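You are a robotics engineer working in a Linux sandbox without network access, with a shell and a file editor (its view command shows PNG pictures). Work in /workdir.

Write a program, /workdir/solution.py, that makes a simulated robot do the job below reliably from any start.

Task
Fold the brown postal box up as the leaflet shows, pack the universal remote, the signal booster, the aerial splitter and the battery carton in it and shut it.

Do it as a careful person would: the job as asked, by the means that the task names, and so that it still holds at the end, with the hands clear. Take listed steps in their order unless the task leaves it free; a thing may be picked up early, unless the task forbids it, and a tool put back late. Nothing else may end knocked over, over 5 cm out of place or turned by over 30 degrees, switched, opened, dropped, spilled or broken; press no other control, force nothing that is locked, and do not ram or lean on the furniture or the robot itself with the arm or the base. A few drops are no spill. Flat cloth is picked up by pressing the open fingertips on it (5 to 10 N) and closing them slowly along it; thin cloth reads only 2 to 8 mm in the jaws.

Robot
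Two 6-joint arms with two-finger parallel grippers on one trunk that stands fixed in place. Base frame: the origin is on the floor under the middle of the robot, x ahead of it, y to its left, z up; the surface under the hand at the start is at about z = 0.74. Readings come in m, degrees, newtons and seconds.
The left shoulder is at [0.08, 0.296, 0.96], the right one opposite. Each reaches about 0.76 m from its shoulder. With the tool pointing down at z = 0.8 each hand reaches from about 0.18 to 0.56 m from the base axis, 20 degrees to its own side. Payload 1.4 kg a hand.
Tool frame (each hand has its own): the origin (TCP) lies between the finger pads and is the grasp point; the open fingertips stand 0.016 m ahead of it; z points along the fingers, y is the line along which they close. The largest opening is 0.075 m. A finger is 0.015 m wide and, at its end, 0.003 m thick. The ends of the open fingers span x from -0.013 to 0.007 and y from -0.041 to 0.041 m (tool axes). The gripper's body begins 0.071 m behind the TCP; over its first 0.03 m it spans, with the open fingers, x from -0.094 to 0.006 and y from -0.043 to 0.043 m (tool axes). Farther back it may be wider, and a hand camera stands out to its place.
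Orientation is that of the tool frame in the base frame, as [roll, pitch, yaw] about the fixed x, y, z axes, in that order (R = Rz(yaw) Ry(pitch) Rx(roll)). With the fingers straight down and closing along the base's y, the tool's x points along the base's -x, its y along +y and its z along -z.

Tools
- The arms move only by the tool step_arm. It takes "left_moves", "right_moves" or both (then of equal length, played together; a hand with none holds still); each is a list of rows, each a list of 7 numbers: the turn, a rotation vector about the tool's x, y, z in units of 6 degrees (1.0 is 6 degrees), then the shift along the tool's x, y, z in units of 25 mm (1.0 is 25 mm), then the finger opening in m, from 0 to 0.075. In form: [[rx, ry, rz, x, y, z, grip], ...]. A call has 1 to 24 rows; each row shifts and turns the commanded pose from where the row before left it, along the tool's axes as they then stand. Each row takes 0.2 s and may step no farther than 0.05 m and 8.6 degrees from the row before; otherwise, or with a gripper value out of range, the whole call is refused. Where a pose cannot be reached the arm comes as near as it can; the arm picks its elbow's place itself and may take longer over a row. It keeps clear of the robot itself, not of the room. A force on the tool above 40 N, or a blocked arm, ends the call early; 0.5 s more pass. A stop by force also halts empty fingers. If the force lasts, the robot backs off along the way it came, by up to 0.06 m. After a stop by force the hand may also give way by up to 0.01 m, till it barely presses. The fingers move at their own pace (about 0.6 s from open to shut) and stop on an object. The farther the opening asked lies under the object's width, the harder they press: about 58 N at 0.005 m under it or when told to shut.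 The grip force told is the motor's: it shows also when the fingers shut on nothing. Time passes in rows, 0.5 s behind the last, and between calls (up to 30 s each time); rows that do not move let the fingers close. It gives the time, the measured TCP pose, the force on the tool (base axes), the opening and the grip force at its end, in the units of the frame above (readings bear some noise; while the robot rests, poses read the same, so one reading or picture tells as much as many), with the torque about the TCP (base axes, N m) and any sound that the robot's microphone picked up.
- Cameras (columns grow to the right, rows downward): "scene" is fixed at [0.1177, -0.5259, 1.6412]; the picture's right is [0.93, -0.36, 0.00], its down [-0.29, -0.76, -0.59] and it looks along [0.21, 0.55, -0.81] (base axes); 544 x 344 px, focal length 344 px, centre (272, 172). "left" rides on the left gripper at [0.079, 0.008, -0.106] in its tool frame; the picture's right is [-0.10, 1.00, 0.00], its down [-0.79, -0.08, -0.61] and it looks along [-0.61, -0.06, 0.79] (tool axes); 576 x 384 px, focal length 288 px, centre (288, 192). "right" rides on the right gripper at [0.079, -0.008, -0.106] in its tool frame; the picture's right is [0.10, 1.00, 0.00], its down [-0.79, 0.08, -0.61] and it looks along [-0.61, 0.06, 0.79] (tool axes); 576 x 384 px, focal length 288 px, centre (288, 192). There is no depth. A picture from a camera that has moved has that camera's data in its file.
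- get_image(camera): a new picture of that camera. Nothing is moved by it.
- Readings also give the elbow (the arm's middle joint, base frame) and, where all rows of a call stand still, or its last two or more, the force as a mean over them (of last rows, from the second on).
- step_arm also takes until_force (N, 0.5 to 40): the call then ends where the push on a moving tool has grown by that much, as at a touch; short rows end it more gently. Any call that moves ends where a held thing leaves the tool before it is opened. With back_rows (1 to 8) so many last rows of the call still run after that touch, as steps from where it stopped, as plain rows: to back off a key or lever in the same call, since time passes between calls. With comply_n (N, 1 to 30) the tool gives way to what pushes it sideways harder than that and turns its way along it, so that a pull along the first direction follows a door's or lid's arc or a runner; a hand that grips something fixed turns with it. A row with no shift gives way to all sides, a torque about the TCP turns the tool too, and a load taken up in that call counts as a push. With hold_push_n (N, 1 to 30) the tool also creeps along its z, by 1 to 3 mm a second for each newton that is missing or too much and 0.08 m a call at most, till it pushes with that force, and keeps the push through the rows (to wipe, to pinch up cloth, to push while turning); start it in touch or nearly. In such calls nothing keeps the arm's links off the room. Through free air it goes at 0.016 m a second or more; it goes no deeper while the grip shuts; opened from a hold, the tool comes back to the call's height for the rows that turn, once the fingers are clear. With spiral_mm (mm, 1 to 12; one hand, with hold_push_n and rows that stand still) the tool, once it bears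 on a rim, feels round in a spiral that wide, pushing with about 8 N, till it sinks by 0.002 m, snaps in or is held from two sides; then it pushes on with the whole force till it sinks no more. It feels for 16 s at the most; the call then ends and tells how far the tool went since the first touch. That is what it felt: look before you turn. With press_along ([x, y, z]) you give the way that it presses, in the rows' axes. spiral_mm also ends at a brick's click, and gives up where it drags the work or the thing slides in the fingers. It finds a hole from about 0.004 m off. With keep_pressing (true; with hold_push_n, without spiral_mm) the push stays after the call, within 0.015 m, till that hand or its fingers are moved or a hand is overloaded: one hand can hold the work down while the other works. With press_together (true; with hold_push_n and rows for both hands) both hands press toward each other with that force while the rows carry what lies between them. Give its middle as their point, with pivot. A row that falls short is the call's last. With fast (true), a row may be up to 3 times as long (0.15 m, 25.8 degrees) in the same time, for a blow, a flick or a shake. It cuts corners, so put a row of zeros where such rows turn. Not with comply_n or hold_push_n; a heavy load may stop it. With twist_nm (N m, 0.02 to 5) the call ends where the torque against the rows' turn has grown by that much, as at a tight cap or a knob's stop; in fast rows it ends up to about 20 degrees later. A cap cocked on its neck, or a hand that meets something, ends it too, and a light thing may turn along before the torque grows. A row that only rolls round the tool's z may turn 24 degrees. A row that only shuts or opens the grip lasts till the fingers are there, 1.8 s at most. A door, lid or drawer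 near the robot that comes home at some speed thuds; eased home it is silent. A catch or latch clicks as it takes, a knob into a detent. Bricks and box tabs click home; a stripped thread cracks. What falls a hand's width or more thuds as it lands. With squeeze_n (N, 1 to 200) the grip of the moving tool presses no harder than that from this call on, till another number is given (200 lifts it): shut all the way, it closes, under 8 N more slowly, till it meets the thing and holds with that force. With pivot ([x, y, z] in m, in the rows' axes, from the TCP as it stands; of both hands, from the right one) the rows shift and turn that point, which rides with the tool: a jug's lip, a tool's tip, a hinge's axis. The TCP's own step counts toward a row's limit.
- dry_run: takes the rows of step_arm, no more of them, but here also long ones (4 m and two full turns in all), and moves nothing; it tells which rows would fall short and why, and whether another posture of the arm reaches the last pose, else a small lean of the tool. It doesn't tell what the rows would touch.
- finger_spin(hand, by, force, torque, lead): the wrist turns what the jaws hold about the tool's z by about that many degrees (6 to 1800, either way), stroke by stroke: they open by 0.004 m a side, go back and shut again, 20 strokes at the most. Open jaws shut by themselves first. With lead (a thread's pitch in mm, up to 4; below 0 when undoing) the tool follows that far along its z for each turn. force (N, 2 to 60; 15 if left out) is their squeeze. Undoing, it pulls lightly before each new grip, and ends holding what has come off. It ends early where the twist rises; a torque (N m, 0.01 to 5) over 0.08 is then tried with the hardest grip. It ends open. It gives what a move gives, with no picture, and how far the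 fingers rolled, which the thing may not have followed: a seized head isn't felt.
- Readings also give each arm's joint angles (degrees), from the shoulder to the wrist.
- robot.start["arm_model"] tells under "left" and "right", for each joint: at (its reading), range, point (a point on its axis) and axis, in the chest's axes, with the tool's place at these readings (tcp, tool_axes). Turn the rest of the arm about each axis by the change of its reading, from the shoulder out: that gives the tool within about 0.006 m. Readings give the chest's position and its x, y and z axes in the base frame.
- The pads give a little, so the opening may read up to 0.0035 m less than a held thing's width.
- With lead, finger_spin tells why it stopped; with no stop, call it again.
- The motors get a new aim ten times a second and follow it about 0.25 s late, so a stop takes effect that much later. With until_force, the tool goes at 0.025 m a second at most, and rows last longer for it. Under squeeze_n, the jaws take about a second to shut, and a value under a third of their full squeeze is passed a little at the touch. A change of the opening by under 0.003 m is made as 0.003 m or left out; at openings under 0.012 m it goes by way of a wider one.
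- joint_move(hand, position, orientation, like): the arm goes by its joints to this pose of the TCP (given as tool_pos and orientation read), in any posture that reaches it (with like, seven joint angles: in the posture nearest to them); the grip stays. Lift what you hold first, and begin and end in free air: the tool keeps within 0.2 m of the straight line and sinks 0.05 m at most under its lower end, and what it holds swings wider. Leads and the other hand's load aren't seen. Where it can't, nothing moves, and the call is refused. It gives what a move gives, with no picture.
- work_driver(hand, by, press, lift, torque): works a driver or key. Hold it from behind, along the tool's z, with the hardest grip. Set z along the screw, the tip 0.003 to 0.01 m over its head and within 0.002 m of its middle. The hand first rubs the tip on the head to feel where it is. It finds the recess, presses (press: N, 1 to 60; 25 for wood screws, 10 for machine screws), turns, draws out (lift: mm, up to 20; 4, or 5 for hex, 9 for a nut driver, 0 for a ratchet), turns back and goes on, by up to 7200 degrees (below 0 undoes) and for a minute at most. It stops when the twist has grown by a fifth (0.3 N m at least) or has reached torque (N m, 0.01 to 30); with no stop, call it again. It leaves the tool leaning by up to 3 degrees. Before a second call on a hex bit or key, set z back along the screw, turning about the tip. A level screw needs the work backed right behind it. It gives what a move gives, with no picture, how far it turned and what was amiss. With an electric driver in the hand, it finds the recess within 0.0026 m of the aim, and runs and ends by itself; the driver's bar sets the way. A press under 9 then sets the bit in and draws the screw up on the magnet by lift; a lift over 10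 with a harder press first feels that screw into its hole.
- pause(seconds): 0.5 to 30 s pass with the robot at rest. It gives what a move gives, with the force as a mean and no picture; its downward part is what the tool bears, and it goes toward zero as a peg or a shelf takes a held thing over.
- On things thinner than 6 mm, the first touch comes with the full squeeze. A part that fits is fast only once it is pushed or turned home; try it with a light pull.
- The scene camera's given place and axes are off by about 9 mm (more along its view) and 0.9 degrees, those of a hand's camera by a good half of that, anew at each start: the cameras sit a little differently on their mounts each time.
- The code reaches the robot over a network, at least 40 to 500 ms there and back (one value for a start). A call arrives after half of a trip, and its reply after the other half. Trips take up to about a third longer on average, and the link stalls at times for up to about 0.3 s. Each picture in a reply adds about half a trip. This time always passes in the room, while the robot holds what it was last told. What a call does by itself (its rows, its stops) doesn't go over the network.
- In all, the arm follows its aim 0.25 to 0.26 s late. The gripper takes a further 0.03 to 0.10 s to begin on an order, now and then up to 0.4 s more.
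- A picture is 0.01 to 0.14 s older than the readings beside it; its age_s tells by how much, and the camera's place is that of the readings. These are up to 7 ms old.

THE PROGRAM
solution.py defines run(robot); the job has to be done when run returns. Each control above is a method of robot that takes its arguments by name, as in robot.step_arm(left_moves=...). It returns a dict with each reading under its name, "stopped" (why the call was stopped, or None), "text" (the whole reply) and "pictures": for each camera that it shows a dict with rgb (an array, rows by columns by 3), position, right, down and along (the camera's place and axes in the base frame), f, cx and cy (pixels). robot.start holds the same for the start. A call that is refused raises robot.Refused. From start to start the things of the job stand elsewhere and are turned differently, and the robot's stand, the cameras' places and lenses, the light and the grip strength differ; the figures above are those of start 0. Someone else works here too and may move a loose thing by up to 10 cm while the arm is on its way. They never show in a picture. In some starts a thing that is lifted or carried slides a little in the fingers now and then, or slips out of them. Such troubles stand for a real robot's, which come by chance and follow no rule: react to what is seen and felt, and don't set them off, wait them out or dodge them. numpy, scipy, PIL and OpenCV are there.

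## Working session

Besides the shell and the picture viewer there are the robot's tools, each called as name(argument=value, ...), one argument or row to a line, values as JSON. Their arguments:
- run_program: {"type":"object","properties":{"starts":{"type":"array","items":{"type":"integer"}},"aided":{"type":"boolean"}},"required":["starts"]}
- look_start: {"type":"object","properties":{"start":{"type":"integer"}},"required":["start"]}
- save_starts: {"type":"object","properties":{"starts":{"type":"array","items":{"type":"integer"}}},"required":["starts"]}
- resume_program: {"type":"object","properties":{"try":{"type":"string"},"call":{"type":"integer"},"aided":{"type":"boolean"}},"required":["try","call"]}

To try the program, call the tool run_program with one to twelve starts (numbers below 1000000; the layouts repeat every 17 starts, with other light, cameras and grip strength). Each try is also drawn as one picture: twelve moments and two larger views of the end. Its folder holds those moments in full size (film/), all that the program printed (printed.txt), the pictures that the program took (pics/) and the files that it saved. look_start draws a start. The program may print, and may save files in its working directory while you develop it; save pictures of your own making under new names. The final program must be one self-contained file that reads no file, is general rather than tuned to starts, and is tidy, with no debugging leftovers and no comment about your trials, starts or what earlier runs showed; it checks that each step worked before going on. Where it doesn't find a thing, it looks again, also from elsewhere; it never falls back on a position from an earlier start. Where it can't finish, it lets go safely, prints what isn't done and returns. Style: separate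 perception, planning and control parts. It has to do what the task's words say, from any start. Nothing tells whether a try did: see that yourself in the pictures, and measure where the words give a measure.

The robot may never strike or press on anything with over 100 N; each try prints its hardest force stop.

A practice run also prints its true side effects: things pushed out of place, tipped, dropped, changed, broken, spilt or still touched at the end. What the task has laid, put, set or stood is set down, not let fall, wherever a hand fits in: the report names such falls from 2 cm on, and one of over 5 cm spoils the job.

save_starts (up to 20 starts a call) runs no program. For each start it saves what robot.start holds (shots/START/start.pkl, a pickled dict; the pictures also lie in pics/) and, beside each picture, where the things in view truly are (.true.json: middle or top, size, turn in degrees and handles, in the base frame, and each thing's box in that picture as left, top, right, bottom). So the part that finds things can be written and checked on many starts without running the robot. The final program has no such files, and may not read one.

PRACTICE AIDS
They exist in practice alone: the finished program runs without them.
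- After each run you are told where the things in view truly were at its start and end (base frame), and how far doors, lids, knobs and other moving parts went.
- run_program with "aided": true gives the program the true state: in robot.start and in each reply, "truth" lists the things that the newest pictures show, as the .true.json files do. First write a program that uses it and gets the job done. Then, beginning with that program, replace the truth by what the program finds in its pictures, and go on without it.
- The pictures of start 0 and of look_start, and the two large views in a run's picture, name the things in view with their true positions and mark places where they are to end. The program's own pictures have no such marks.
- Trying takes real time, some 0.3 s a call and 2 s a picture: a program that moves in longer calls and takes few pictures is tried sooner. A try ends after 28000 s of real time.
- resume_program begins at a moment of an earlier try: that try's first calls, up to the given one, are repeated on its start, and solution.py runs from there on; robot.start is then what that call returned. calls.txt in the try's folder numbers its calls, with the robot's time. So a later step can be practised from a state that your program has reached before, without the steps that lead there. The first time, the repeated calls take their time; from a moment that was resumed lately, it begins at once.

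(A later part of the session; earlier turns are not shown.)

```bash
cd /workdir; cat src/perception.py
```

```text
from models import *

# ======================================================================================================================
# Perception
# ======================================================================================================================


class Shot:
    """A picture with its camera's data and, from a hand's camera, the joint angles at which it was taken."""

    def __init__(self, name, picture, given_mount=None):
        self.name, self.rgb = name, picture['rgb']
        self.f, self.centre = picture['f'], np.array([picture['cx'], picture['cy']]) - 0.5
        U, _, V = np.linalg.svd(np.c_[picture['right'], picture['down'], picture['along']])
        self.camera = pose(picture['position'], U @ V)
        self.gains, self.hidden = np.ones(3), np.zeros(self.rgb.shape[:2], bool)
        if given_mount is not None:
            self.joints, self.given_mount = inverse(name, self.camera @ inv(given_mount)), given_mount

    def project(self, camera, points):
        d = apply(inv(camera), points)
        return d[..., :2] / np.maximum(d[..., 2:], 1e-3) * self.f + self.centre

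    def rays(self, camera, pixels):
        d = (np.asarray(pixels, float) - self.centre) / self.f
        return np.concatenate([d, np.ones(d.shape[:-1] + (1,))], -1) @ camera[:3, :3].T

    def colours(self, blur=0.0):
        rgb = self.rgb.astype(np.float32) * self.gains.astype(np.float32)
        return cv2.GaussianBlur(rgb, (0, 0), blur) if blur else rgb

    def chroma(self):
        """Red against blue, green against both, and brightness."""
        rgb = self.colours(0.7)
        total = rgb.sum(2)
        return (rgb[..., 0] - rgb[..., 2]) / (total + 10), (3 * rgb[..., 1] - total) / (total + 10), total

    def card_and_table(self):
        warm, green, total = self.chroma()
        plain = (np.abs(green) < 0.08) & (total > 70)
        return plain & (warm > 0.09) & (warm < 0.3), plain & (warm < -0.06) & (warm > -0.27)

    @cached_property
    def card_and_background(self):
        """What is surely card, and what lies behind it: the table, or anything pale that is not brown."""
        (card, table), (warm, _, total) = self.card_and_table(), self.chroma()
        card &= warm > 0.115
        pale = (warm < 0.075) & (total > (0.55 * np.median(total[card]) if card.any() else 200))
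        return card, table | pale & ~self.hidden


def white_balance(shots):
    """Gains that make the mean of the card's brown and the table's blue grey."""
    masks = [shot.card_and_table() for shot in shots]
    brown, blue = (np.vstack([shot.rgb[mask[k]][::7] for shot, mask in zip(shots, masks)]) + 1.0 for k in (0, 1))
    if min(len(brown), len(blue)) < 200:
        return np.ones(3)
    cast = sum(np.median(np.log(rgb) - np.log(rgb).mean(1, keepdims=True), 0) for rgb in (brown, blue)) / 2
    return np.exp(-cast)


# ---- The table, seen from above --------------------------------------------------------------------------------------

CELL = 0.003
MAP_ORIGIN = np.array([-0.05, -0.85])
MAP = MAP_ORIGIN + CELL * np.moveaxis(np.mgrid[:370, :567], 0, -1)


def from_above(shot, image, places, height):
    """An image of the shot's size, sampled where these places at that height appear in it; 0 outside."""
    points = np.concatenate([places, np.full(places.shape[:-1] + (1,), height)], -1)
    pixels = shot.project(shot.camera, points).astype(np.float32)
    return cv2.remap(image.astype(np.float32), pixels[..., 0], pixels[..., 1], cv2.INTER_LINEAR)


def table_map(shots):
    """For each cell of the map, how often it was seen as card and how often as table."""
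    return sum(from_above(shot, np.dstack(shot.card_and_table()), MAP, TABLE) for shot in shots)


def find_box(shots, folds, lid_headings):
    """The box frame at which the box's shadow from above fits the brown on the table best, and how well (about 1)."""
    card, table = np.moveaxis(table_map(shots), -1, 0)
    evidence = cv2.copyMakeBorder(np.clip(card - table, -1, 1), 60, 60, 0, 0, cv2.BORDER_CONSTANT)
    corners = [apply(T, np.c_[PANELS[name][3], 0 * PANELS[name][3][:, 0]]) for name, T in panel_poses(folds).items()]
    half, best = 130, (None, -np.inf)
    for lid_heading in lid_headings:
        R = box_frame(0, 0, lid_heading)[:3, :3]
        shape = np.zeros((2 * half + 1,) * 2, np.uint8)
        for outline in corners:
            cv2.fillPoly(shape, [np.round((outline @ R.T)[:, 1::-1] / CELL + half).astype(np.int32)], 1)
        template = 2.0 * shape - cv2.dilate(shape, np.ones((15, 15)))
        _, score, _, (j, i) = cv2.minMaxLoc(cv2.matchTemplate(evidence, template.astype(np.float32), cv2.TM_CCORR))
        if score / shape.sum() > best[1]:
            best = box_frame(*(MAP_ORIGIN + CELL * np.array([i + half - 60, j + half])), lid_heading), score / shape.sum()
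    return best


def fit_line(points):
    """The nearly straight ahead facing line x = a + b y that most points lie on: a, b and those points."""
    slopes = np.linspace(-0.45, 0.45, 61)
    rests = points[:, 0] - slopes[:, None] * points[:, 1]
    near = np.abs(rests[:, :, None] - rests[:, None, :]) < 0.006
    k, i = np.unravel_index(near.sum(2).argmax(), rests.shape)
    b, a = np.polyfit(points[near[k, i], 1], points[near[k, i], 0], 1)
    return a, b, points[near[k, i]]


def find_table(shots):
    """How far ahead the table's near edge runs (None if unseen), and the cells of the map that lie well on its top."""
    card, table = np.moveaxis(table_map(shots) > 0.5, -1, 0)
    solid = cv2.morphologyEx((card | table).astype(np.uint8), cv2.MORPH_OPEN, np.ones((25, 9)))
    first = solid.argmax(0)
    columns = [j for j in range(len(first)) if abs(MAP[0, j, 1]) < 0.55 and table[first[j] + 3, j]]
    if len(columns) < 30:
        return None, None
    edge = fit_line(MAP[first[columns], columns])[0]
    top = cv2.erode(cv2.morphologyEx(solid, cv2.MORPH_CLOSE, np.ones((35, 35))), np.ones((13, 13))) > 0
    return edge, top & (MAP[..., 0] > edge + 0.02)


def find_leaflet(shots, edge):
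    """The two ends of the line on which the leaflet stands, or None."""
    votes = 0
    for shot in shots:
        (card, table), (warm, green, total) = shot.card_and_table(), shot.chroma()
        if table.any():
            white = (np.abs(warm - 0.03) < 0.07) & (np.abs(green) < 0.06) & (total > 1.2 * np.median(total[table]))
            votes = votes + from_above(shot, 1.0 * white - table, MAP, TABLE)
    white = cv2.morphologyEx(((votes > 0.5) & (MAP[..., 0] > edge + 0.2)).astype(np.uint8), cv2.MORPH_OPEN, np.ones((3, 3)))
    count, labels, stats, _ = cv2.connectedComponentsWithStats(white)
    if count < 2 or stats[1:, cv2.CC_STAT_AREA].max() < 1000:
        return None
    sheet = labels == 1 + stats[1:, cv2.CC_STAT_AREA].argmax()
    columns = np.nonzero(sheet.any(0))[0]
    a, b, foot = fit_line(MAP[sheet.argmax(0)[columns], columns])
    run = max(np.split(foot[:, 1], 1 + np.nonzero(np.diff(foot[:, 1]) > 0.025)[0]), key=len)
    return np.array([[a + b * y, y] for y in (run[0], run[-1])])


# ---- The outline of the box, flat or folded --------------------------------------------------------------------------

def outline_samples():
    rows = []
    for k, (_, _, _, outline) in enumerate(PANELS.values()):
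        for a, b in zip(outline, np.roll(outline, -1, 0)):
            length, t = np.linalg.norm(b - a), unit(b - a)
            if length > 0.012:
                rows += [[k, *(a + s * t), t[1], -t[0]] for s in np.linspace(0.003, length - 0.003, int(length / 0.004))]
    rows = np.array(rows)
    return rows[:, 0].astype(int), rows[:, 1:3], rows[:, 3:]


EDGE_PANEL, EDGE_POINT, EDGE_NORMAL = outline_samples()


def meets_card(poses, origin, directions, length=np.inf):
    """Which of the rays meet any panel within that length."""
    met = np.zeros(len(directions), bool)
    for name, T in poses.items():
        o, d = apply(inv(T), origin), directions @ T[:3, :3]
        for z in (0, CARD * MM):
            t = (z - o[2]) / np.where(np.abs(d[:, 2]) < 1e-9, 1e-9, d[:, 2])
            met |= (t > 0) & (t < length) & within(PANELS[name][3], o[:2] + t[:, None] * d[:, :2])
    return met


def placed(poses, panel, points):
    T = np.array(list(poses.values()))[panel]
    return np.einsum('nij,nj->ni', T[:, :3, :3], points) + T[:, :3, 3]


def edges_in_view(shot, camera, poses, chosen=True):
    """Points of the panels' edges that are in the picture, a few pixels apart: panel, flat place, pixel and normal."""
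    T = np.array(list(poses.values()))[EDGE_PANEL]
    eye = np.einsum('nji,nj->ni', T[:, :3, :3], camera[:3, 3] - T[:, :3, 3])
    faces_eye = ((eye[:, :2] - EDGE_POINT) * EDGE_NORMAL).sum(1) > 0
    flat = np.c_[EDGE_POINT, np.where(faces_eye == (eye[:, 2] > 0), 0, CARD * MM)]
    outward = np.c_[EDGE_NORMAL, np.zeros(len(flat))]
    u, along, out = (shot.project(camera, placed(poses, EDGE_PANEL, flat + 1e-4 * step))
                     for step in (0, np.cross(EZ, outward), outward))
    n = (along - u)[:, ::-1] * [1, -1] / np.maximum(np.linalg.norm(along - u, axis=1), 1e-9)[:, None]
    n *= np.sign((n * (out - u)).sum(1))[:, None]
    ahead = apply(inv(camera), placed(poses, EDGE_PANEL, flat))[:, 2] > 0.04
    keep = np.nonzero(chosen & ahead & (u > 3).all(1) & (u < np.array(shot.rgb.shape[1::-1]) - 4).all(1))[0]
    keep = keep[np.unique(np.c_[EDGE_PANEL[keep], u[keep] // 4], axis=0, return_index=True)[1]]
    return EDGE_PANEL[keep], flat[keep], u[keep], n[keep]


def silhouette(shot, camera, folds):
    """Those points of the edges that stand out against the box's surroundings."""
    poses = panel_poses(folds)
    panel, flat, u, n = edges_in_view(shot, camera, poses)
    free = ~np.any([meets_card(poses, camera[:3, 3], shot.rays(camera, u + k * n)) for k in (1.5, 5)], 0)
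    return panel[free], flat[free], u[free], n[free]


def find_fold(shot, camera, folds, name, angles):
    """The angle at which a panel's cut edges meet the most steps in brightness, also in front of other card."""
    light = np.log(shot.colours(0.7).sum(2) + 20)
    known = np.logical_or(*shot.card_and_background)
    parent, crease, axis, _ = PANELS[name]
    cut = (EDGE_PANEL == list(PANELS).index(name)) & (np.abs((EDGE_POINT - crease[:2]) @ np.cross(axis, EZ)[:2]) > 0.012)
    scores = []
    for angle in angles:
        poses = panel_poses({**folds, name: angle})
        panel, flat, u, n = edges_in_view(shot, camera, poses, cut)
        seen = ~meets_card(poses, camera[:3, 3], placed(poses, panel, flat) - camera[:3, 3], 0.96)
        at = np.moveaxis(u[seen, None] + n[seen, None] * np.arange(-4, 5)[None, :, None], -1, 0)[::-1]
        profile = ndimage.map_coordinates(light, at, order=1, mode='nearest')
        steps = np.abs(profile[:, 2:] - profile[:, :-2]).max(1, initial=0)
        scores.append(((np.minimum(steps, 0.3) - 0.1) * ndimage.map_coordinates(known, at[..., -1], order=0)).sum())
    return float(angles[np.argmax(scores)])


def find_steps(shot, u, n, reach):
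    """Along each normal, the step from the card to the background: its offset, and whether there is one."""
    s = np.arange(-reach - 3, reach + 3.01, 0.5)
    at = np.moveaxis(u[:, None] + n[:, None] * s[None, :, None], -1, 0)[::-1]
    rgb = shot.colours()
    warm = ndimage.map_coordinates(rgb[..., 0] - rgb[..., 2], at, order=1)
    hue = warm / (ndimage.map_coordinates(rgb.sum(2), at, order=1) + 40)
    behind = ndimage.map_coordinates(shot.card_and_background[1], at, order=0) | (hue < -0.06)
    step = (warm[:, 4:-8] - warm[:, 8:-4]) * ((hue[:, :-12] > np.maximum(0.07, hue[:, 12:] + 0.08)) & behind[:, 12:])
    i, best = np.arange(len(u)), step.argmax(1)
    found = (step[i, best] > 10) & (best > 0) & (best < step.shape[1] - 1)
    k = np.clip(best, 1, step.shape[1] - 2)
    bend = np.minimum(step[i, k - 1] - 2 * step[i, k] + step[i, k + 1], -1e-3)
    return s[6:-6][k] + 0.5 * np.clip(0.5 * (step[i, k - 1] - step[i, k + 1]) / bend, -1, 1), found


class OutlineFit:
    """Refines the box frame, the camera's pose and the fold angles on the card's outline in one picture.

    slide and play tell how far (m, degrees) the box and the camera may be off, doubts how far each fold may be.
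    """

    def __init__(self, shot, camera, box, folds, doubts, slide, play, reaches):
        loose = [name for name in doubts if doubts[name] > 0]
        spread = np.r_[slide[0], slide[0], slide[1], np.repeat(play, 3), [doubts[name] for name in loose]]

        def state(x):
            x = x * spread
            return (box @ pose(vec(*x[:2]), rot(EZ, x[2])), camera @ pose(x[3:6], exp_rot(x[6:9])),
                    {**folds, **{name: folds[name] + change for name, change in zip(loose, x[9:])}})

        def view(x):
            frame, eye, bent = state(x)
            return inv(frame) @ eye, bent

        def residuals(x):
            eye, bent = view(x)
            return np.r_[((shot.project(eye, placed(panel_poses(bent), panel, flat)) - seen) * n).sum(1) / 1.5, x]

        x = np.zeros(len(spread))
        for reach in reaches:
            panel, flat, u, normals = silhouette(shot, *view(x))
            offset, found = find_steps(shot, u, normals, reach)
            panel, flat, n, seen = panel[found], flat[found], normals[found], (u + normals * offset[:, None])[found]
            x, covariance = least_squares(residuals, x, len(n), reach / 5)
        self.box, self.camera, self.folds = state(x)
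        covariance = covariance * np.outer(spread, spread)
        self.camera_covariance = covariance[3:9, 3:9]
        self.doubts = {**doubts, **dict(zip(loose, np.sqrt(np.diag(covariance)[9:])))}
        self.support = int((np.abs(residuals(x)[:len(n)]) < 0.8).sum())
        card, behind = shot.card_and_background
        inner, outer = (np.moveaxis(u + k * normals, -1, 0)[::-1] for k in (-2.5, 5))
        self.against = int((ndimage.map_coordinates(behind, inner, order=0) | ndimage.map_coordinates(card, outer, order=0)).sum())
        self.merit = self.support - self.against - x @ x / 2


# ---- Calibration -----------------------------------------------------------------------------------------------------

FINGER_ENDS = np.array([(0.007, -0.0385, 0.0135), (0.007, 0.0385, 0.0135)])
CALIBRATION_SPREAD = np.array([1, 1, 1, 2.5, 2.5, 2.5, 0.005, 0.005, 0.008, 0.5, 0.5, 0.5])
ARM_PLAY = np.diag(np.repeat([0.0006, 0.2], 3) ** 2)


def find_finger_ends(shots):
    """The pixels of the open fingers' ends, which stay dark in all of a hand's pictures."""
    brightest = cv2.GaussianBlur(np.max([shot.rgb.max(2) for shot in shots], 0).astype(np.float32), (0, 0), 0.6)
    ends = []
    for u, v in shots[0].project(shots[0].given_mount, FINGER_ENDS).astype(int):
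        window = brightest[v - 28:v + 45, u - 28:u + 28]
        level = 0.4 * np.percentile(window[-12:], 15) + 0.6 * np.median(window[:12])
        dark = cv2.resize(window, None, fx=4, fy=4, interpolation=cv2.INTER_CUBIC) < level
        _, labels = cv2.connectedComponents(dark.astype(np.uint8))
        rows, columns = np.nonzero(labels == np.bincount(labels[-1][dark[-1]], minlength=1).argmax())
        ends.append([u - 28.375 + columns[rows < rows.min() + 6].mean() / 4, v - 28.5 + rows.min() / 4])
    return np.array(ends)


def calibrate(shots, box):
    """From both hands' pictures of the flat blank: the box frame, each arm's joint offsets and camera mount, and
    how many pictures agree with that for the hand that has fewer."""
    own = {hand: [shot for shot in shots if shot.name == hand] for hand in SIDE}
    ends = {hand: find_finger_ends(own[hand]) for hand in SIDE}

    def state(x):
        errors = dict(zip(SIDE, x[3:].reshape(2, 12) * CALIBRATION_SPREAD))
        return (box @ pose(vec(*x[:2]) * 0.05, rot(EZ, 10 * x[2])),
                {hand: (e[:6], own[hand][0].given_mount @ pose(e[6:9], exp_rot(e[9:]))) for hand, e in errors.items()})

    def cameras(x):
        frame, arms = state(x)
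        return [inv(frame) @ forward(shot.name, q + arms[shot.name][0]) @ arms[shot.name][1]
                for shot, q in zip(shots, joints)]

    def residuals(x):
        misses = [inv(fit.camera) @ camera for fit, camera in zip(fits, cameras(x))]
        views = [weight @ np.r_[miss[:3, 3], log_rot(miss[:3, :3])] for weight, miss in zip(weights, misses)]
        fingers = [(own[hand][0].project(mount, FINGER_ENDS) - ends[hand]).ravel() * 3
                   for hand, (_, mount) in state(x)[1].items()]
        return np.concatenate(views + fingers + [x])

    joints = [shot.joints + sag(shot.name, shot.joints) for shot in shots]
    x = np.zeros(27)
    for play, reaches in (((0.012, 3.0), (36, 24, 14, 8, 4, 3)), ((0.006, 1.5), (14, 8, 4, 3))):
        fits = [OutlineFit(shot, camera, np.eye(4), FLAT, {}, (0, 0), play, reaches)
                for shot, camera in zip(shots, cameras(x))]
        weights = [np.linalg.cholesky(np.linalg.inv(fit.camera_covariance + ARM_PLAY)).T for fit in fits]
        x, _ = least_squares(residuals, x, 6 * len(shots), 2.5, rounds=5)
    agree = [shot.name for shot, fit, camera in zip(shots, fits, cameras(x))
             if fit.support > 40 + 3 * fit.against and gap(fit.camera, camera)[0] < 0.005]
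    return (*state(x), min(agree.count(hand) for hand in SIDE))


# ---- The things to pack ----------------------------------------------------------------------------------------------

def find_gripper(shots):
    """The pixels that the open gripper covers: those that are dark in all of a hand's pictures."""
    brightest = cv2.GaussianBlur(np.max([shot.rgb.max(2) for shot in shots], 0), (0, 0), 1.0)
    dark = brightest < 0.62 * np.median(brightest[:120])
    _, labels = cv2.connectedComponents(dark.astype(np.uint8))
    covered = (dark & np.isin(labels, labels[-1])).astype(np.uint8)
    return cv2.dilate(cv2.morphologyEx(covered, cv2.MORPH_CLOSE, np.ones((11, 11))), np.ones((7, 7))) > 0


def filled_in(mask):
    hull = cv2.convexHull(cv2.findNonZero(mask.astype(np.uint8)))
    return cv2.fillConvexPoly(np.zeros(mask.shape, np.uint8), hull, 1) > 0


def thing_mask(shot, name):
    """The pixels that have the colour by which a thing is known."""
    r, g, b = np.moveaxis(shot.colours(0.5), -1, 0) + 4
    if name == 'battery carton':
        return r > 2.1 * np.maximum(g, b)
    if name == 'aerial splitter':
        count, blobs = cv2.connectedComponents(((g > 0.7 * r) & (r > 0.9 * g) & (g > 2.0 * b)).astype(np.uint8))
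        label_hue = np.r_[9, ndimage.median(g / r, blobs, np.arange(1, count + 1))[:-1]]
        return g / r > np.maximum(label_hue - 0.04, 0.77)[blobs]      # the brass connectors are a little redder
    if name == 'signal booster':
        return (b > 2.5 * r) & (b > 1.45 * g)
    surroundings = np.logical_or(*shot.card_and_table())
    level = np.median((r + g + b)[surroundings]) if surroundings.any() else 0
    return (b < 1.38 * r) & (r < 1.25 * b) & (g < 1.25 * r) & (r + g + b < 0.68 * level)


def is_remote(shot, blob, blind):
    """Whether a dark blob has coloured keys and lies on the table or the card."""
    r, g, b = (shot.colours()[blob] + 4).T
    grown = [cv2.dilate(blob.astype(np.uint8), np.ones((k, k))) > 0 for k in (7, 13)]
    around = np.logical_or(*shot.card_and_table())[grown[1] & ~grown[0] & ~blind]
    return (r > 1.5 * g).sum() > 1 and ((g > 1.15 * r) & (g > 1.15 * b)).any() and around.sum() > 0.5 * len(around)


def on_table(place):
    return 120 < place[0] < 950 and abs(place[1]) < 700


class Sighting:
    """Where a thing lies, how well its shape fitted, the share of it that was in view and its area in pixels."""

    def __init__(self, overlap, place, share, area):
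        self.overlap, self.place, self.share = overlap, place, min(share, 1.0)
        self.quality = np.sqrt(area) * (overlap * self.share) ** 4


def find_thing(shot, name, hidden=None, level=TABLE):
    """The best sighting in one picture of a thing that lies flat at that level, or None."""
    thing = THINGS[name]
    blind = np.zeros(shot.rgb.shape[:2], bool) if hidden is None else hidden.copy()
    blind[[0, -1]] = blind[:, [0, -1]] = True
    near_blind = cv2.dilate(blind.astype(np.uint8), np.ones((5, 5))) > 0
    mask = (thing_mask(shot, name) & ~blind).astype(np.uint8)
    mask = cv2.morphologyEx(mask, cv2.MORPH_CLOSE, np.ones((1, 1) if name == 'aerial splitter' else (5, 5)))

    def hull(x):
        corners = shot.project(shot.camera, apply(lying(x[0] * MM, x[1] * MM, x[2], level), thing.seen))
        return cv2.convexHull(corners.astype(np.float32))[:, 0], corners

    def filled(polygon):
        return cv2.fillConvexPoly(np.zeros_like(mask), np.round(polygon * 16).astype(np.int32), 1, shift=4) > 0

    def residuals(x):
        corners = hull(x)[1]
        a = corners[cv2.convexHull(corners.astype(np.float32), returnPoints=False)[:, 0]]
        sides = np.roll(a, -1, 0) - a
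        normals = sides[:, ::-1] * [1, -1] / np.linalg.norm(sides, axis=1)[:, None]
        return np.r_[((rim[:, None] - a) * normals).sum(2).max(1) + 0.5, (x - guess) / 30]

    best = None
    for contour in cv2.findContours(mask, cv2.RETR_EXTERNAL, cv2.CHAIN_APPROX_NONE)[0]:
        if len(contour) < 16:
            continue
        pixels = contour[:, 0]
        rays = shot.rays(shot.camera, pixels)
        if rays[:, 2].max() > -0.2:
            continue
        spots = shot.camera[:2, 3] + rays[:, :2] * (level + thing.seen[:, 2].mean() - shot.camera[2, 3]) / rays[:, 2:]
        middle, size, angle = cv2.minAreaRect((spots / MM).astype(np.float32))
        if not 0.5 < max(size) * MM / np.ptp(thing.seen, axis=0).max() < 2.2:
            continue
        blob = filled(cv2.convexHull(pixels)[:, 0]) & ~blind
        rim = pixels[~near_blind[pixels[:, 1], pixels[:, 0]]][::max(1, len(pixels) // 120)]
        if len(rim) < 12 or not on_table(middle) or name == 'universal remote' and not is_remote(shot, blob, blind):
            continue
        for turn in (0, 45, 90, 135):
            guess = x = np.array([*middle, angle + turn])
            for scale in (4.0, 1.0):
                x, _ = least_squares(residuals, x, len(rim), scale, rounds=4)
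            model = filled(hull(x)[0]) & ~blind
            overlap = (model & blob).sum() / (model | blob).sum()
            if overlap > (best[0] if best else 0.5):
                place = lying(x[0] * MM, x[1] * MM, x[2], level)
                best = overlap, place, model.sum() / cv2.contourArea(hull(x)[0]), model.sum()
    return best and Sighting(*best)
```

```bash
cd /workdir; cat src/planning.py src/surveying.py
```

```text
from control import *

# ======================================================================================================================
# Planning
# ======================================================================================================================

# ---- How the fingers meet the card -----------------------------------------------------------------------------------

def tool(x, toward=None, tilt=0.0):
    """Fingers down with the tool's x along x, then tilted so that they point that much toward a level direction."""
    R = np.c_[x, np.cross(-EZ, x), -EZ]
    return R if toward is None else rot(np.cross(-EZ, unit(toward)), tilt) @ R


def gaze(x, y, z, facing=0.0, tilt=0.0, lean=0.0):
    """A tool pose whose camera looks toward a heading."""
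    ahead = rot(EZ, facing)[:, 0]
    return pose([x, y, z], rot(ahead, lean) @ tool(-ahead, ahead, tilt))


def pad(R, facing, opening=OPEN):
    """The end of the finger whose pad faces that way, in the tool frame."""
    return vec(0, -np.sign(R[:, 1] @ facing) * opening / 2, TIP[2])


def finger_surface():
    """Points on the pad and the back of the finger on the +y side, with the jaws shut."""
    points = []
    for up in np.arange(0, 62, 2.0):
        thickness = np.interp(up, [0, 16, 36, 61], [3, 5, 11, 25])
        for x in np.linspace(-6 - up, 6.5, 7 + int(up / 2)):
            points += [(x, 0, 16 - up), (x, np.interp(x, [-6 - up, -6], [3, thickness]), 16 - up)]
    return np.array(points) * MM


FINGER = finger_surface()


def against(name, folds, spot, R, point):
    """Where a finger's end is when the finger touches a panel's outer face near a spot, and the face's inward normal."""
    T = panel_poses(folds)[name]
    finger = np.vstack([FINGER * [1, side, 1] - TIP for side in ([np.sign(point[1])] if point[1] else [1, -1])])
    surface = finger @ (T[:3, :3].T @ R).T + vec(*spot) * MM
    depth = surface[within(PANELS[name][3], surface[:, :2]), 2].max()
    return apply(T, vec(*spot) * MM - depth * EZ) / MM, T[:3, 2]


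# ---- Room on the table -----------------------------------------------------------------------------------------------

class Solid:
    """A box-shaped region, given by its frame and its lowest and highest corner in that frame."""

    def __init__(self, frame, low, high):
        self.frame, self.low, self.high = frame, np.array(low, float), np.array(high, float)

    def points(self, spacing=0.012):
        axes = [np.linspace(a, b, 2 + int((b - a) / spacing)) for a, b in zip(self.low, self.high)]
        grid = np.stack(np.meshgrid(*axes), -1).reshape(-1, 3)
        return apply(self.frame, grid[((grid == self.low) | (grid == self.high)).any(1)])

    def distance(self, points):
        local = apply(inv(self.frame), points)
        return np.linalg.norm(np.maximum(0, np.maximum(self.low - local, local - self.high)), axis=-1).min()


def clearance(solids, points):
    return min((solid.distance(points) for solid in solids), default=1.0)


def thing_solid(name, place):
    size = THINGS[name].size
    return Solid(place, size * [-0.5, -0.5, 0], size * [0.5, 0.5, 1])


def card_solids(box, folds):
    return [Solid(box @ T, [*PANELS[name][3].min(0), 0], [*PANELS[name][3].max(0), CARD * MM])
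            for name, T in panel_poses(folds).items()]


def leaflet_solids(foot):
    """The leaflet, which leans back from its foot, and the room behind it."""
    if foot is None:
        return []
    along = vec(*(foot[1] - foot[0]))
    frame = pose([*foot[0], TABLE], rot(EZ, heading(along) - 90) @ rot(EY, 30))
    return [Solid(frame, (0, -0.015, 0), (0.25, np.linalg.norm(along) + 0.015, 0.34))]


def work_zone(box):
    """Where the card lies and the hands come low while the box is folded."""
    return [Solid(box, vec(-x, low) * MM, vec(x, high, 30) * MM)
            for x, low, high in ((155, -140, 280), (100, -190, 326), (30, -235, 345))]


def swept_zone(frames):
    """Where the card passes as it slides through these frames, and the work zone at the last one."""
    way = [blend(a, b, t) for a, b in zip(frames, frames[1:]) for t in np.linspace(0, 1, 7)[1:]]
    return [solid for frame in way for solid in card_solids(frame, FLAT)] + work_zone(frames[-1])


HAND_BODY = np.vstack([Solid(np.eye(4), vec(*low) * MM, vec(*high) * MM).points(0.02) for low, high in (
    ((-94, -60, -101), (6, 60, -71)), ((-80, -35, -200), (-9, 35, -101)), ((0, -25, -145), (98, 25, -100)))])
TRUNK = [Solid(np.eye(4), (-0.1, -0.47, 0.78), (0.168, 0.47, 0.862)), Solid(np.eye(4), (-0.1, -0.37, 0.86), (0.13, 0.37, 1.05))]


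def hand_points(T, opening):
    finger = FINGER[::9] + vec(y=opening / 2)
    return apply(T, np.vstack([HAND_BODY, finger, finger * [1, -1, 1]]))


def obstacles(w, but=None):
    things = [thing_solid(name, place) for name, place in w.places.items() if name != but]
    return things + card_solids(w.box, w.folds) + leaflet_solids(w.leaflet) + TRUNK


def in_the_way(w, zone):
    """The things that the zone comes near to, and nearer than the card is now."""
    points = {name: thing_solid(name, place).points() for name, place in w.places.items() if name not in w.packed}
    return [name for name in points
            if clearance(zone, points[name]) < np.clip(clearance(card_solids(w.box, w.folds), points[name]), 0.004, 0.016)]


def work_places(w):
    """Two places for the box: one where the far side is within reach, and one for all the rest."""
    s = -np.sign(w.box[1, 1])

    def cost(frame, overhang, best):
        corners = np.vstack([solid.points(0.04) for solid in work_zone(frame)])
        return (200 * max(0, w.edge + overhang - frame[0, 3]) + 20 * np.linalg.norm(frame[:2, 3] * [1, s] - best)
                + 400 * max(0, 0.015 - clearance(leaflet_solids(w.leaflet), corners)) + len(in_the_way(w, work_zone(frame))))

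    far = [box_frame(x, s * y, -90 * s) for y in (0.05, 0.07, 0.09, 0.11) for x in np.arange(0.32, 0.332 + y / 2, 0.01)]
    near = [box_frame(x, s * y, -90 * s) for y in (0, 0.015, 0.03, 0.045) for x in np.arange(0.385, 0.42, 0.01)]
    return min(far, key=lambda frame: cost(frame, 0.05, (0.34, 0.06))), min(near, key=lambda frame: cost(frame, 0.1, (0.395, 0.025)))


# ---- Grasps ----------------------------------------------------------------------------------------------------------

TILTS = (15, 10, 20, 5, 25, 0, 30, 35, -10, -20, -28)


class Grasp:
    """A way to take a thing: the arm, which way round, how far askew and tilted, and how wide the jaws stand."""

    def __init__(self, arm, turn, askew, tilt, opening):
        self.arm, self.turn, self.askew, self.tilt, self.opening = arm, turn, askew, tilt, opening

    def at(self, place, back=0.0):
        x = place[:3, :3] @ rot(EZ, self.turn + self.askew)[:, 0]
        R = tool(x, -x, self.tilt)
        return pose(place[:3, 3] + vec(z=0.004 + back) - R @ TIP, R)


def slot(w, name, turn, aside=0.0):
    """The thing's place in the box, turned so that the tool's x points toward the robot there."""
    x, y = THINGS[name].slot
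    return pose(apply(w.box, vec(x + aside, y, CARD) * MM), rot(EZ, heading(w.box[:, 0]) - turn))


def in_box(w, name, place):
    """Whether the thing lies between the walls, with room for the wings and the flap."""
    corners = apply(inv(w.box) @ place, block(*THINGS[name].size[:2] / MM, 0, 0))[:, :2] / MM
    return bool(((corners > (-95, -71)) & (corners < (95, 80))).all())


def packing_tilts(w, name):
    """The tilts at which the hand fits between the walls and stays clear of the robot."""
    place = slot(w, name, 0, THINGS[name].nudge)
    return [tilt for tilt in TILTS
            if 5 <= tilt <= 25 and clearance(TRUNK, hand_points(Grasp(None, 0, 0, tilt, 0).at(place), 0)) > 0.006]


def plan_grasp(w, name, tilts=TILTS):
    """The least awkward grasp that is within reach and clear of all else, or None."""
    solids, best = obstacles(w, name), (np.inf, None)
    place, width = w.places[name], THINGS[name].size[1]
    for arm, turn, askew, tilt, opening in product(w.arms.values(), (0, 180), (0, -10, 10, -20, 20), tilts, (OPEN, width + 0.014)):
        cost = abs(askew) + abs(tilt - 15) / 3 + 10 * (opening < OPEN) + 30 * abs(place[1, 3] - shoulder(arm.name)[1])
        if cost >= best[0] or askew and opening < OPEN:
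            continue
        grasp = Grasp(arm, turn, askew, tilt, opening)
        margin = min(joint_margin(arm.name, grasp.at(place, back)) for back in (0, 0.07))
        if margin > 6 and all(clearance(solids, hand_points(grasp.at(place, up), opening)) > 0.006 for up in (0, 0.02)):
            best = min(best, (cost + max(0, 20 - margin), grasp), key=lambda option: option[0])
    return best[1]


def parking_place(w, name, grasp, zone):
    """The nearest free place on the table from which the same hand can pack the thing, or None."""
    s, here = SIDE[grasp.arm.name], w.places[name][:2, 3]
    others = [thing_solid(other, place) for other, place in w.places.items() if other != name]
    spots = sorted(product(np.arange(0.31, 0.55, 0.02), s * np.arange(0.24, 0.63, 0.02)), key=lambda p: np.linalg.norm(p - here))
    for x, y in spots:
        place = lying(x, y, 180 - grasp.turn)
        points = thing_solid(name, place).points(0.02)
        poses = [Grasp(None, grasp.turn, 0, tilt, 0).at(place) for tilt in (15, grasp.tilt)]
        cells = np.round((points[:, :2] - MAP_ORIGIN) / CELL).astype(int)
        if (w.table[cells[:, 0], cells[:, 1]].all() and clearance(zone, points) > 0.032
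                and clearance(others + leaflet_solids(w.leaflet), points) > 0.045
                and all(joint_margin(grasp.arm.name, T) > 12 and clearance(TRUNK, hand_points(T, 0)) > 0.006 for T in poses)):
            return place
    return None


def drawn_in(arm, T, radius=0.40):
    """The pose, moved toward the shoulder if it is farther out than where the hand can sweep clear of the leaflet."""
    out = (T[:3, 3] - shoulder(arm.name)) * [1, 1, 0]
    return shifted(T, -unit(out) * max(0, np.linalg.norm(out) - radius))


def viewpoint(arm, place, height=0.13):
    """A pose from which the hand's camera has a good view of a place on the table."""
    out = (place[:3, 3] - shoulder(arm.name)) * [1, 1, 0]
    distance = np.linalg.norm(out)
    spot = shoulder(arm.name) + unit(out) * np.clip(distance - 0.03, 0.22, 0.48)
    return gaze(max(spot[0], 0.27), spot[1], TABLE + height, heading(out), np.interp(distance, [0.2, 0.5, 0.75], [0, 12, 38]))


def plan_fetch(w, arm, name):
    """The poses by which a shut finger draws a thing that is too far off for a grasp toward the shoulder, or None."""
    place, solids = w.places[name], obstacles(w, name)
    out = unit((place[:3, 3] - shoulder(arm.name)) * [1, 1, 0])
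    far_edge = (THINGS[name].size[:2] / 2 / np.maximum(np.abs(out @ place[:3, :2]), 1e-6)).min()
    for beyond, height, push in ((far_edge + 0.022, 0.006, 0), (0, THINGS[name].size[2], 7)):
        for tilt, way in product(range(20, 60, 5), (1, -1)):
            R = tool(way * SIDE[arm.name] * np.cross(EZ, out), out, tilt)
            T = pose(place[:3, 3] + out * beyond + vec(z=height) - R @ TIP, R)
            if (min(joint_margin(arm.name, shifted(T, by)) for by in (vec(), vec(z=0.04), -0.14 * out)) > 4
                    and clearance(solids, hand_points(T, 0)) > 0.008):
                return T, out, push
    return None
from planning import *

# ======================================================================================================================
# Steps: looking the table over
# ======================================================================================================================

# Views are given for the left hand, as x, y, z, facing, tilt and lean; the close ones from the middle of the blank.
WIDE_VIEWS = ((0.27, 0.36, 1.0, 30, -7, 0), (0.28, 0.27, 1.0, -50, -7, 0))
FAR_VIEWS = ((0.30, 0.31, 0.93, 5, 20, 0),)
SPARE_VIEWS = ((0.30, 0.30, 0.92, -30, 22, 0), (0.26, 0.42, 0.92, 60, 5, 0), (0.38, 0.36, 0.98, 10, 5, 0))
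CLOSE_VIEWS = ((-0.06, 0.10, 0.12, -75, 10, 0), (-0.08, 0.13, 0.10, 0, 0, -35), (-0.08, 0.03, 0.20, -15, 0, 0),
               (-0.11, 0.0, 0.08, 0, -8, 0), (-0.04, -0.03, 0.10, -10, 15, -30), (-0.04, -0.03, 0.09, 55, 15, 0),
               (-0.07, 0.05, 0.10, 0, 5, 20))
STAND_BY = (0.29, 0.35, 0.94, 0, 0, 0)


def view(arm, x, y, z, facing, tilt, lean):
    s = SIDE[arm.name]
    return gaze(x, s * y, z, s * facing, tilt, s * lean)


def reach(w, arm, aim, rest=0):
    """Travels to an aim, going straight in and out where the hand is far from the shoulder."""
    way = [drawn_in(arm, T) for T in (arm.pose(), aim.T) if gap(T, drawn_in(arm, T))[0] > 0.02]
    if gap(arm.pose(), aim.T)[0] < 0.15:
        way = []
    w.travel({arm: [Aim(shifted(T, vec(z=max(0, TABLE + 0.11 - T[2, 3]))), aim.grip) for T in way] + [aim]}, rest)


def stand_by(w, *arms):
    """Takes the hands up and to their own sides."""
    for arm in arms:
        if gap(arm.pose(), view(arm, *STAND_BY))[0] > 0.02:
            w.rise(arm)
            reach(w, arm, Aim(view(arm, *STAND_BY)))


def look_around(w, views):
    shots = []
    for row in views:
        w.travel({arm: Aim(view(arm, *row), OPEN) for arm in w.arms.values()}, rest=3)
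        shots += [w.shoot(arm) for arm in w.arms.values()]
    return shots


def balance(w, shots):
    for arm in w.arms.values():
        arm.gains = white_balance([shot for shot in shots if shot.name == arm.name])
    for shot in shots:
        w.located(shot)


def note_things(w, shots, names):
    """Notes where these things are seen best. Returns those that are not seen."""
    missing = []
    for name in names:
        sightings = [find_thing(shot, name, w.arms[shot.name].hidden) for shot in shots]
        best = max(filter(None, sightings), key=lambda sighting: sighting.quality, default=None)
        if best and best.quality > 1.5:
            w.places[name] = best.place
        else:
            w.places.pop(name, None)
            missing.append(name)
    return missing


def search(w, names, shots=()):
    """Finds the things in the pictures at hand, or in new ones from more and more places."""
    for views in (WIDE_VIEWS + FAR_VIEWS, SPARE_VIEWS):
        names = note_things(w, shots, names)
        if not names:
            return
        stand_by(w, *w.arms.values())
        shots = look_around(w, views)
    names = note_things(w, shots, names)
    if names:
        raise Trouble('cannot find the ' + ' and the '.join(names))


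def survey(w):
    """Finds the blank, calibrates both arms on it and finds everything else."""
    arms = list(w.arms.values())
    shots = look_around(w, FAR_VIEWS + WIDE_VIEWS)
    balance(w, shots)
    scene = Shot('scene', w.robot.get_image(camera='scene')['pictures']['scene'])
    scene.gains = white_balance([scene])
    box, score = find_box(shots + [scene], FLAT, range(0, 360, 4))
    if score < 0.6:
        raise Trouble('cannot find the flat box')
    x, y, _ = apply(box, vec(y=0.07))
    for arm in arms:
        stand_by(w, *arms)
        for dx, dy, dz, *angles in CLOSE_VIEWS:
            T = view(arm, np.clip(x + dx, 0.28, 0.345), np.clip(y * SIDE[arm.name] + dy, -0.03, 0.3), TABLE + dz, *angles)
            if joint_margin(arm.name, T) > 3:
                w.travel({arm: Aim(T)}, rest=3)
                shots.append(w.shoot(arm))
    stand_by(w, *arms)

    for arm in arms:
        arm.offsets, arm.mount = np.zeros(6), arm.given_mount
    balance(w, shots)
    w.box, calibrations, agreeing = calibrate(shots, box)
    if agreeing < 6:
        raise Trouble('the pictures of the flat box do not agree')
    for arm in arms:
        arm.offsets, arm.mount = calibrations[arm.name]
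        arm.hidden = find_gripper([shot for shot in shots if shot.name == arm.name])
    w.front_hand, w.lid_hand = sorted(arms, key=lambda arm: SIDE[arm.name] * w.box[1, 1])
    shots = [w.located(shot) for shot in shots]
    w.edge, w.table = find_table(shots)
    if w.edge is None:
        raise Trouble("cannot find the table's edge")
    w.leaflet = find_leaflet(shots, w.edge)
    search(w, THINGS, shots)
    w.far_place, w.near_place = work_places(w)


def look_over(w, arm, y, guesses, slide=(0.006, 1.5)):
    """Looks at the box from well above a place on its middle line."""
    x, y, _ = apply(w.box, vec(y=y) * MM)
    T = view(arm, np.clip(x - 0.1, 0.28, 0.38), max(y * SIDE[arm.name], 0), TABLE + 0.22, -10, 0, 0)
    w.travel({arm: Aim(T, OPEN)}, rest=3)
    w.look(arm, guesses, slide)
    stand_by(w, arm)


def find_box_again(w, guesses):
    """Finds the box and its folds after a step has gone wrong; the guesses tell how that may have left them."""
    shots, headings = look_around(w, WIDE_VIEWS), heading(w.box[:, 1]) + np.arange(-48, 49, 3)
    w.box, _ = find_box(shots, w.folds, headings)
    for arm, y, slide in ((w.lid_hand, 100, (0.02, 4.0)), (w.front_hand, -20, (0.006, 1.5))):
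        w.doubts.update(dict.fromkeys(guesses[0], 8))
        look_over(w, arm, y, guesses, slide)
```

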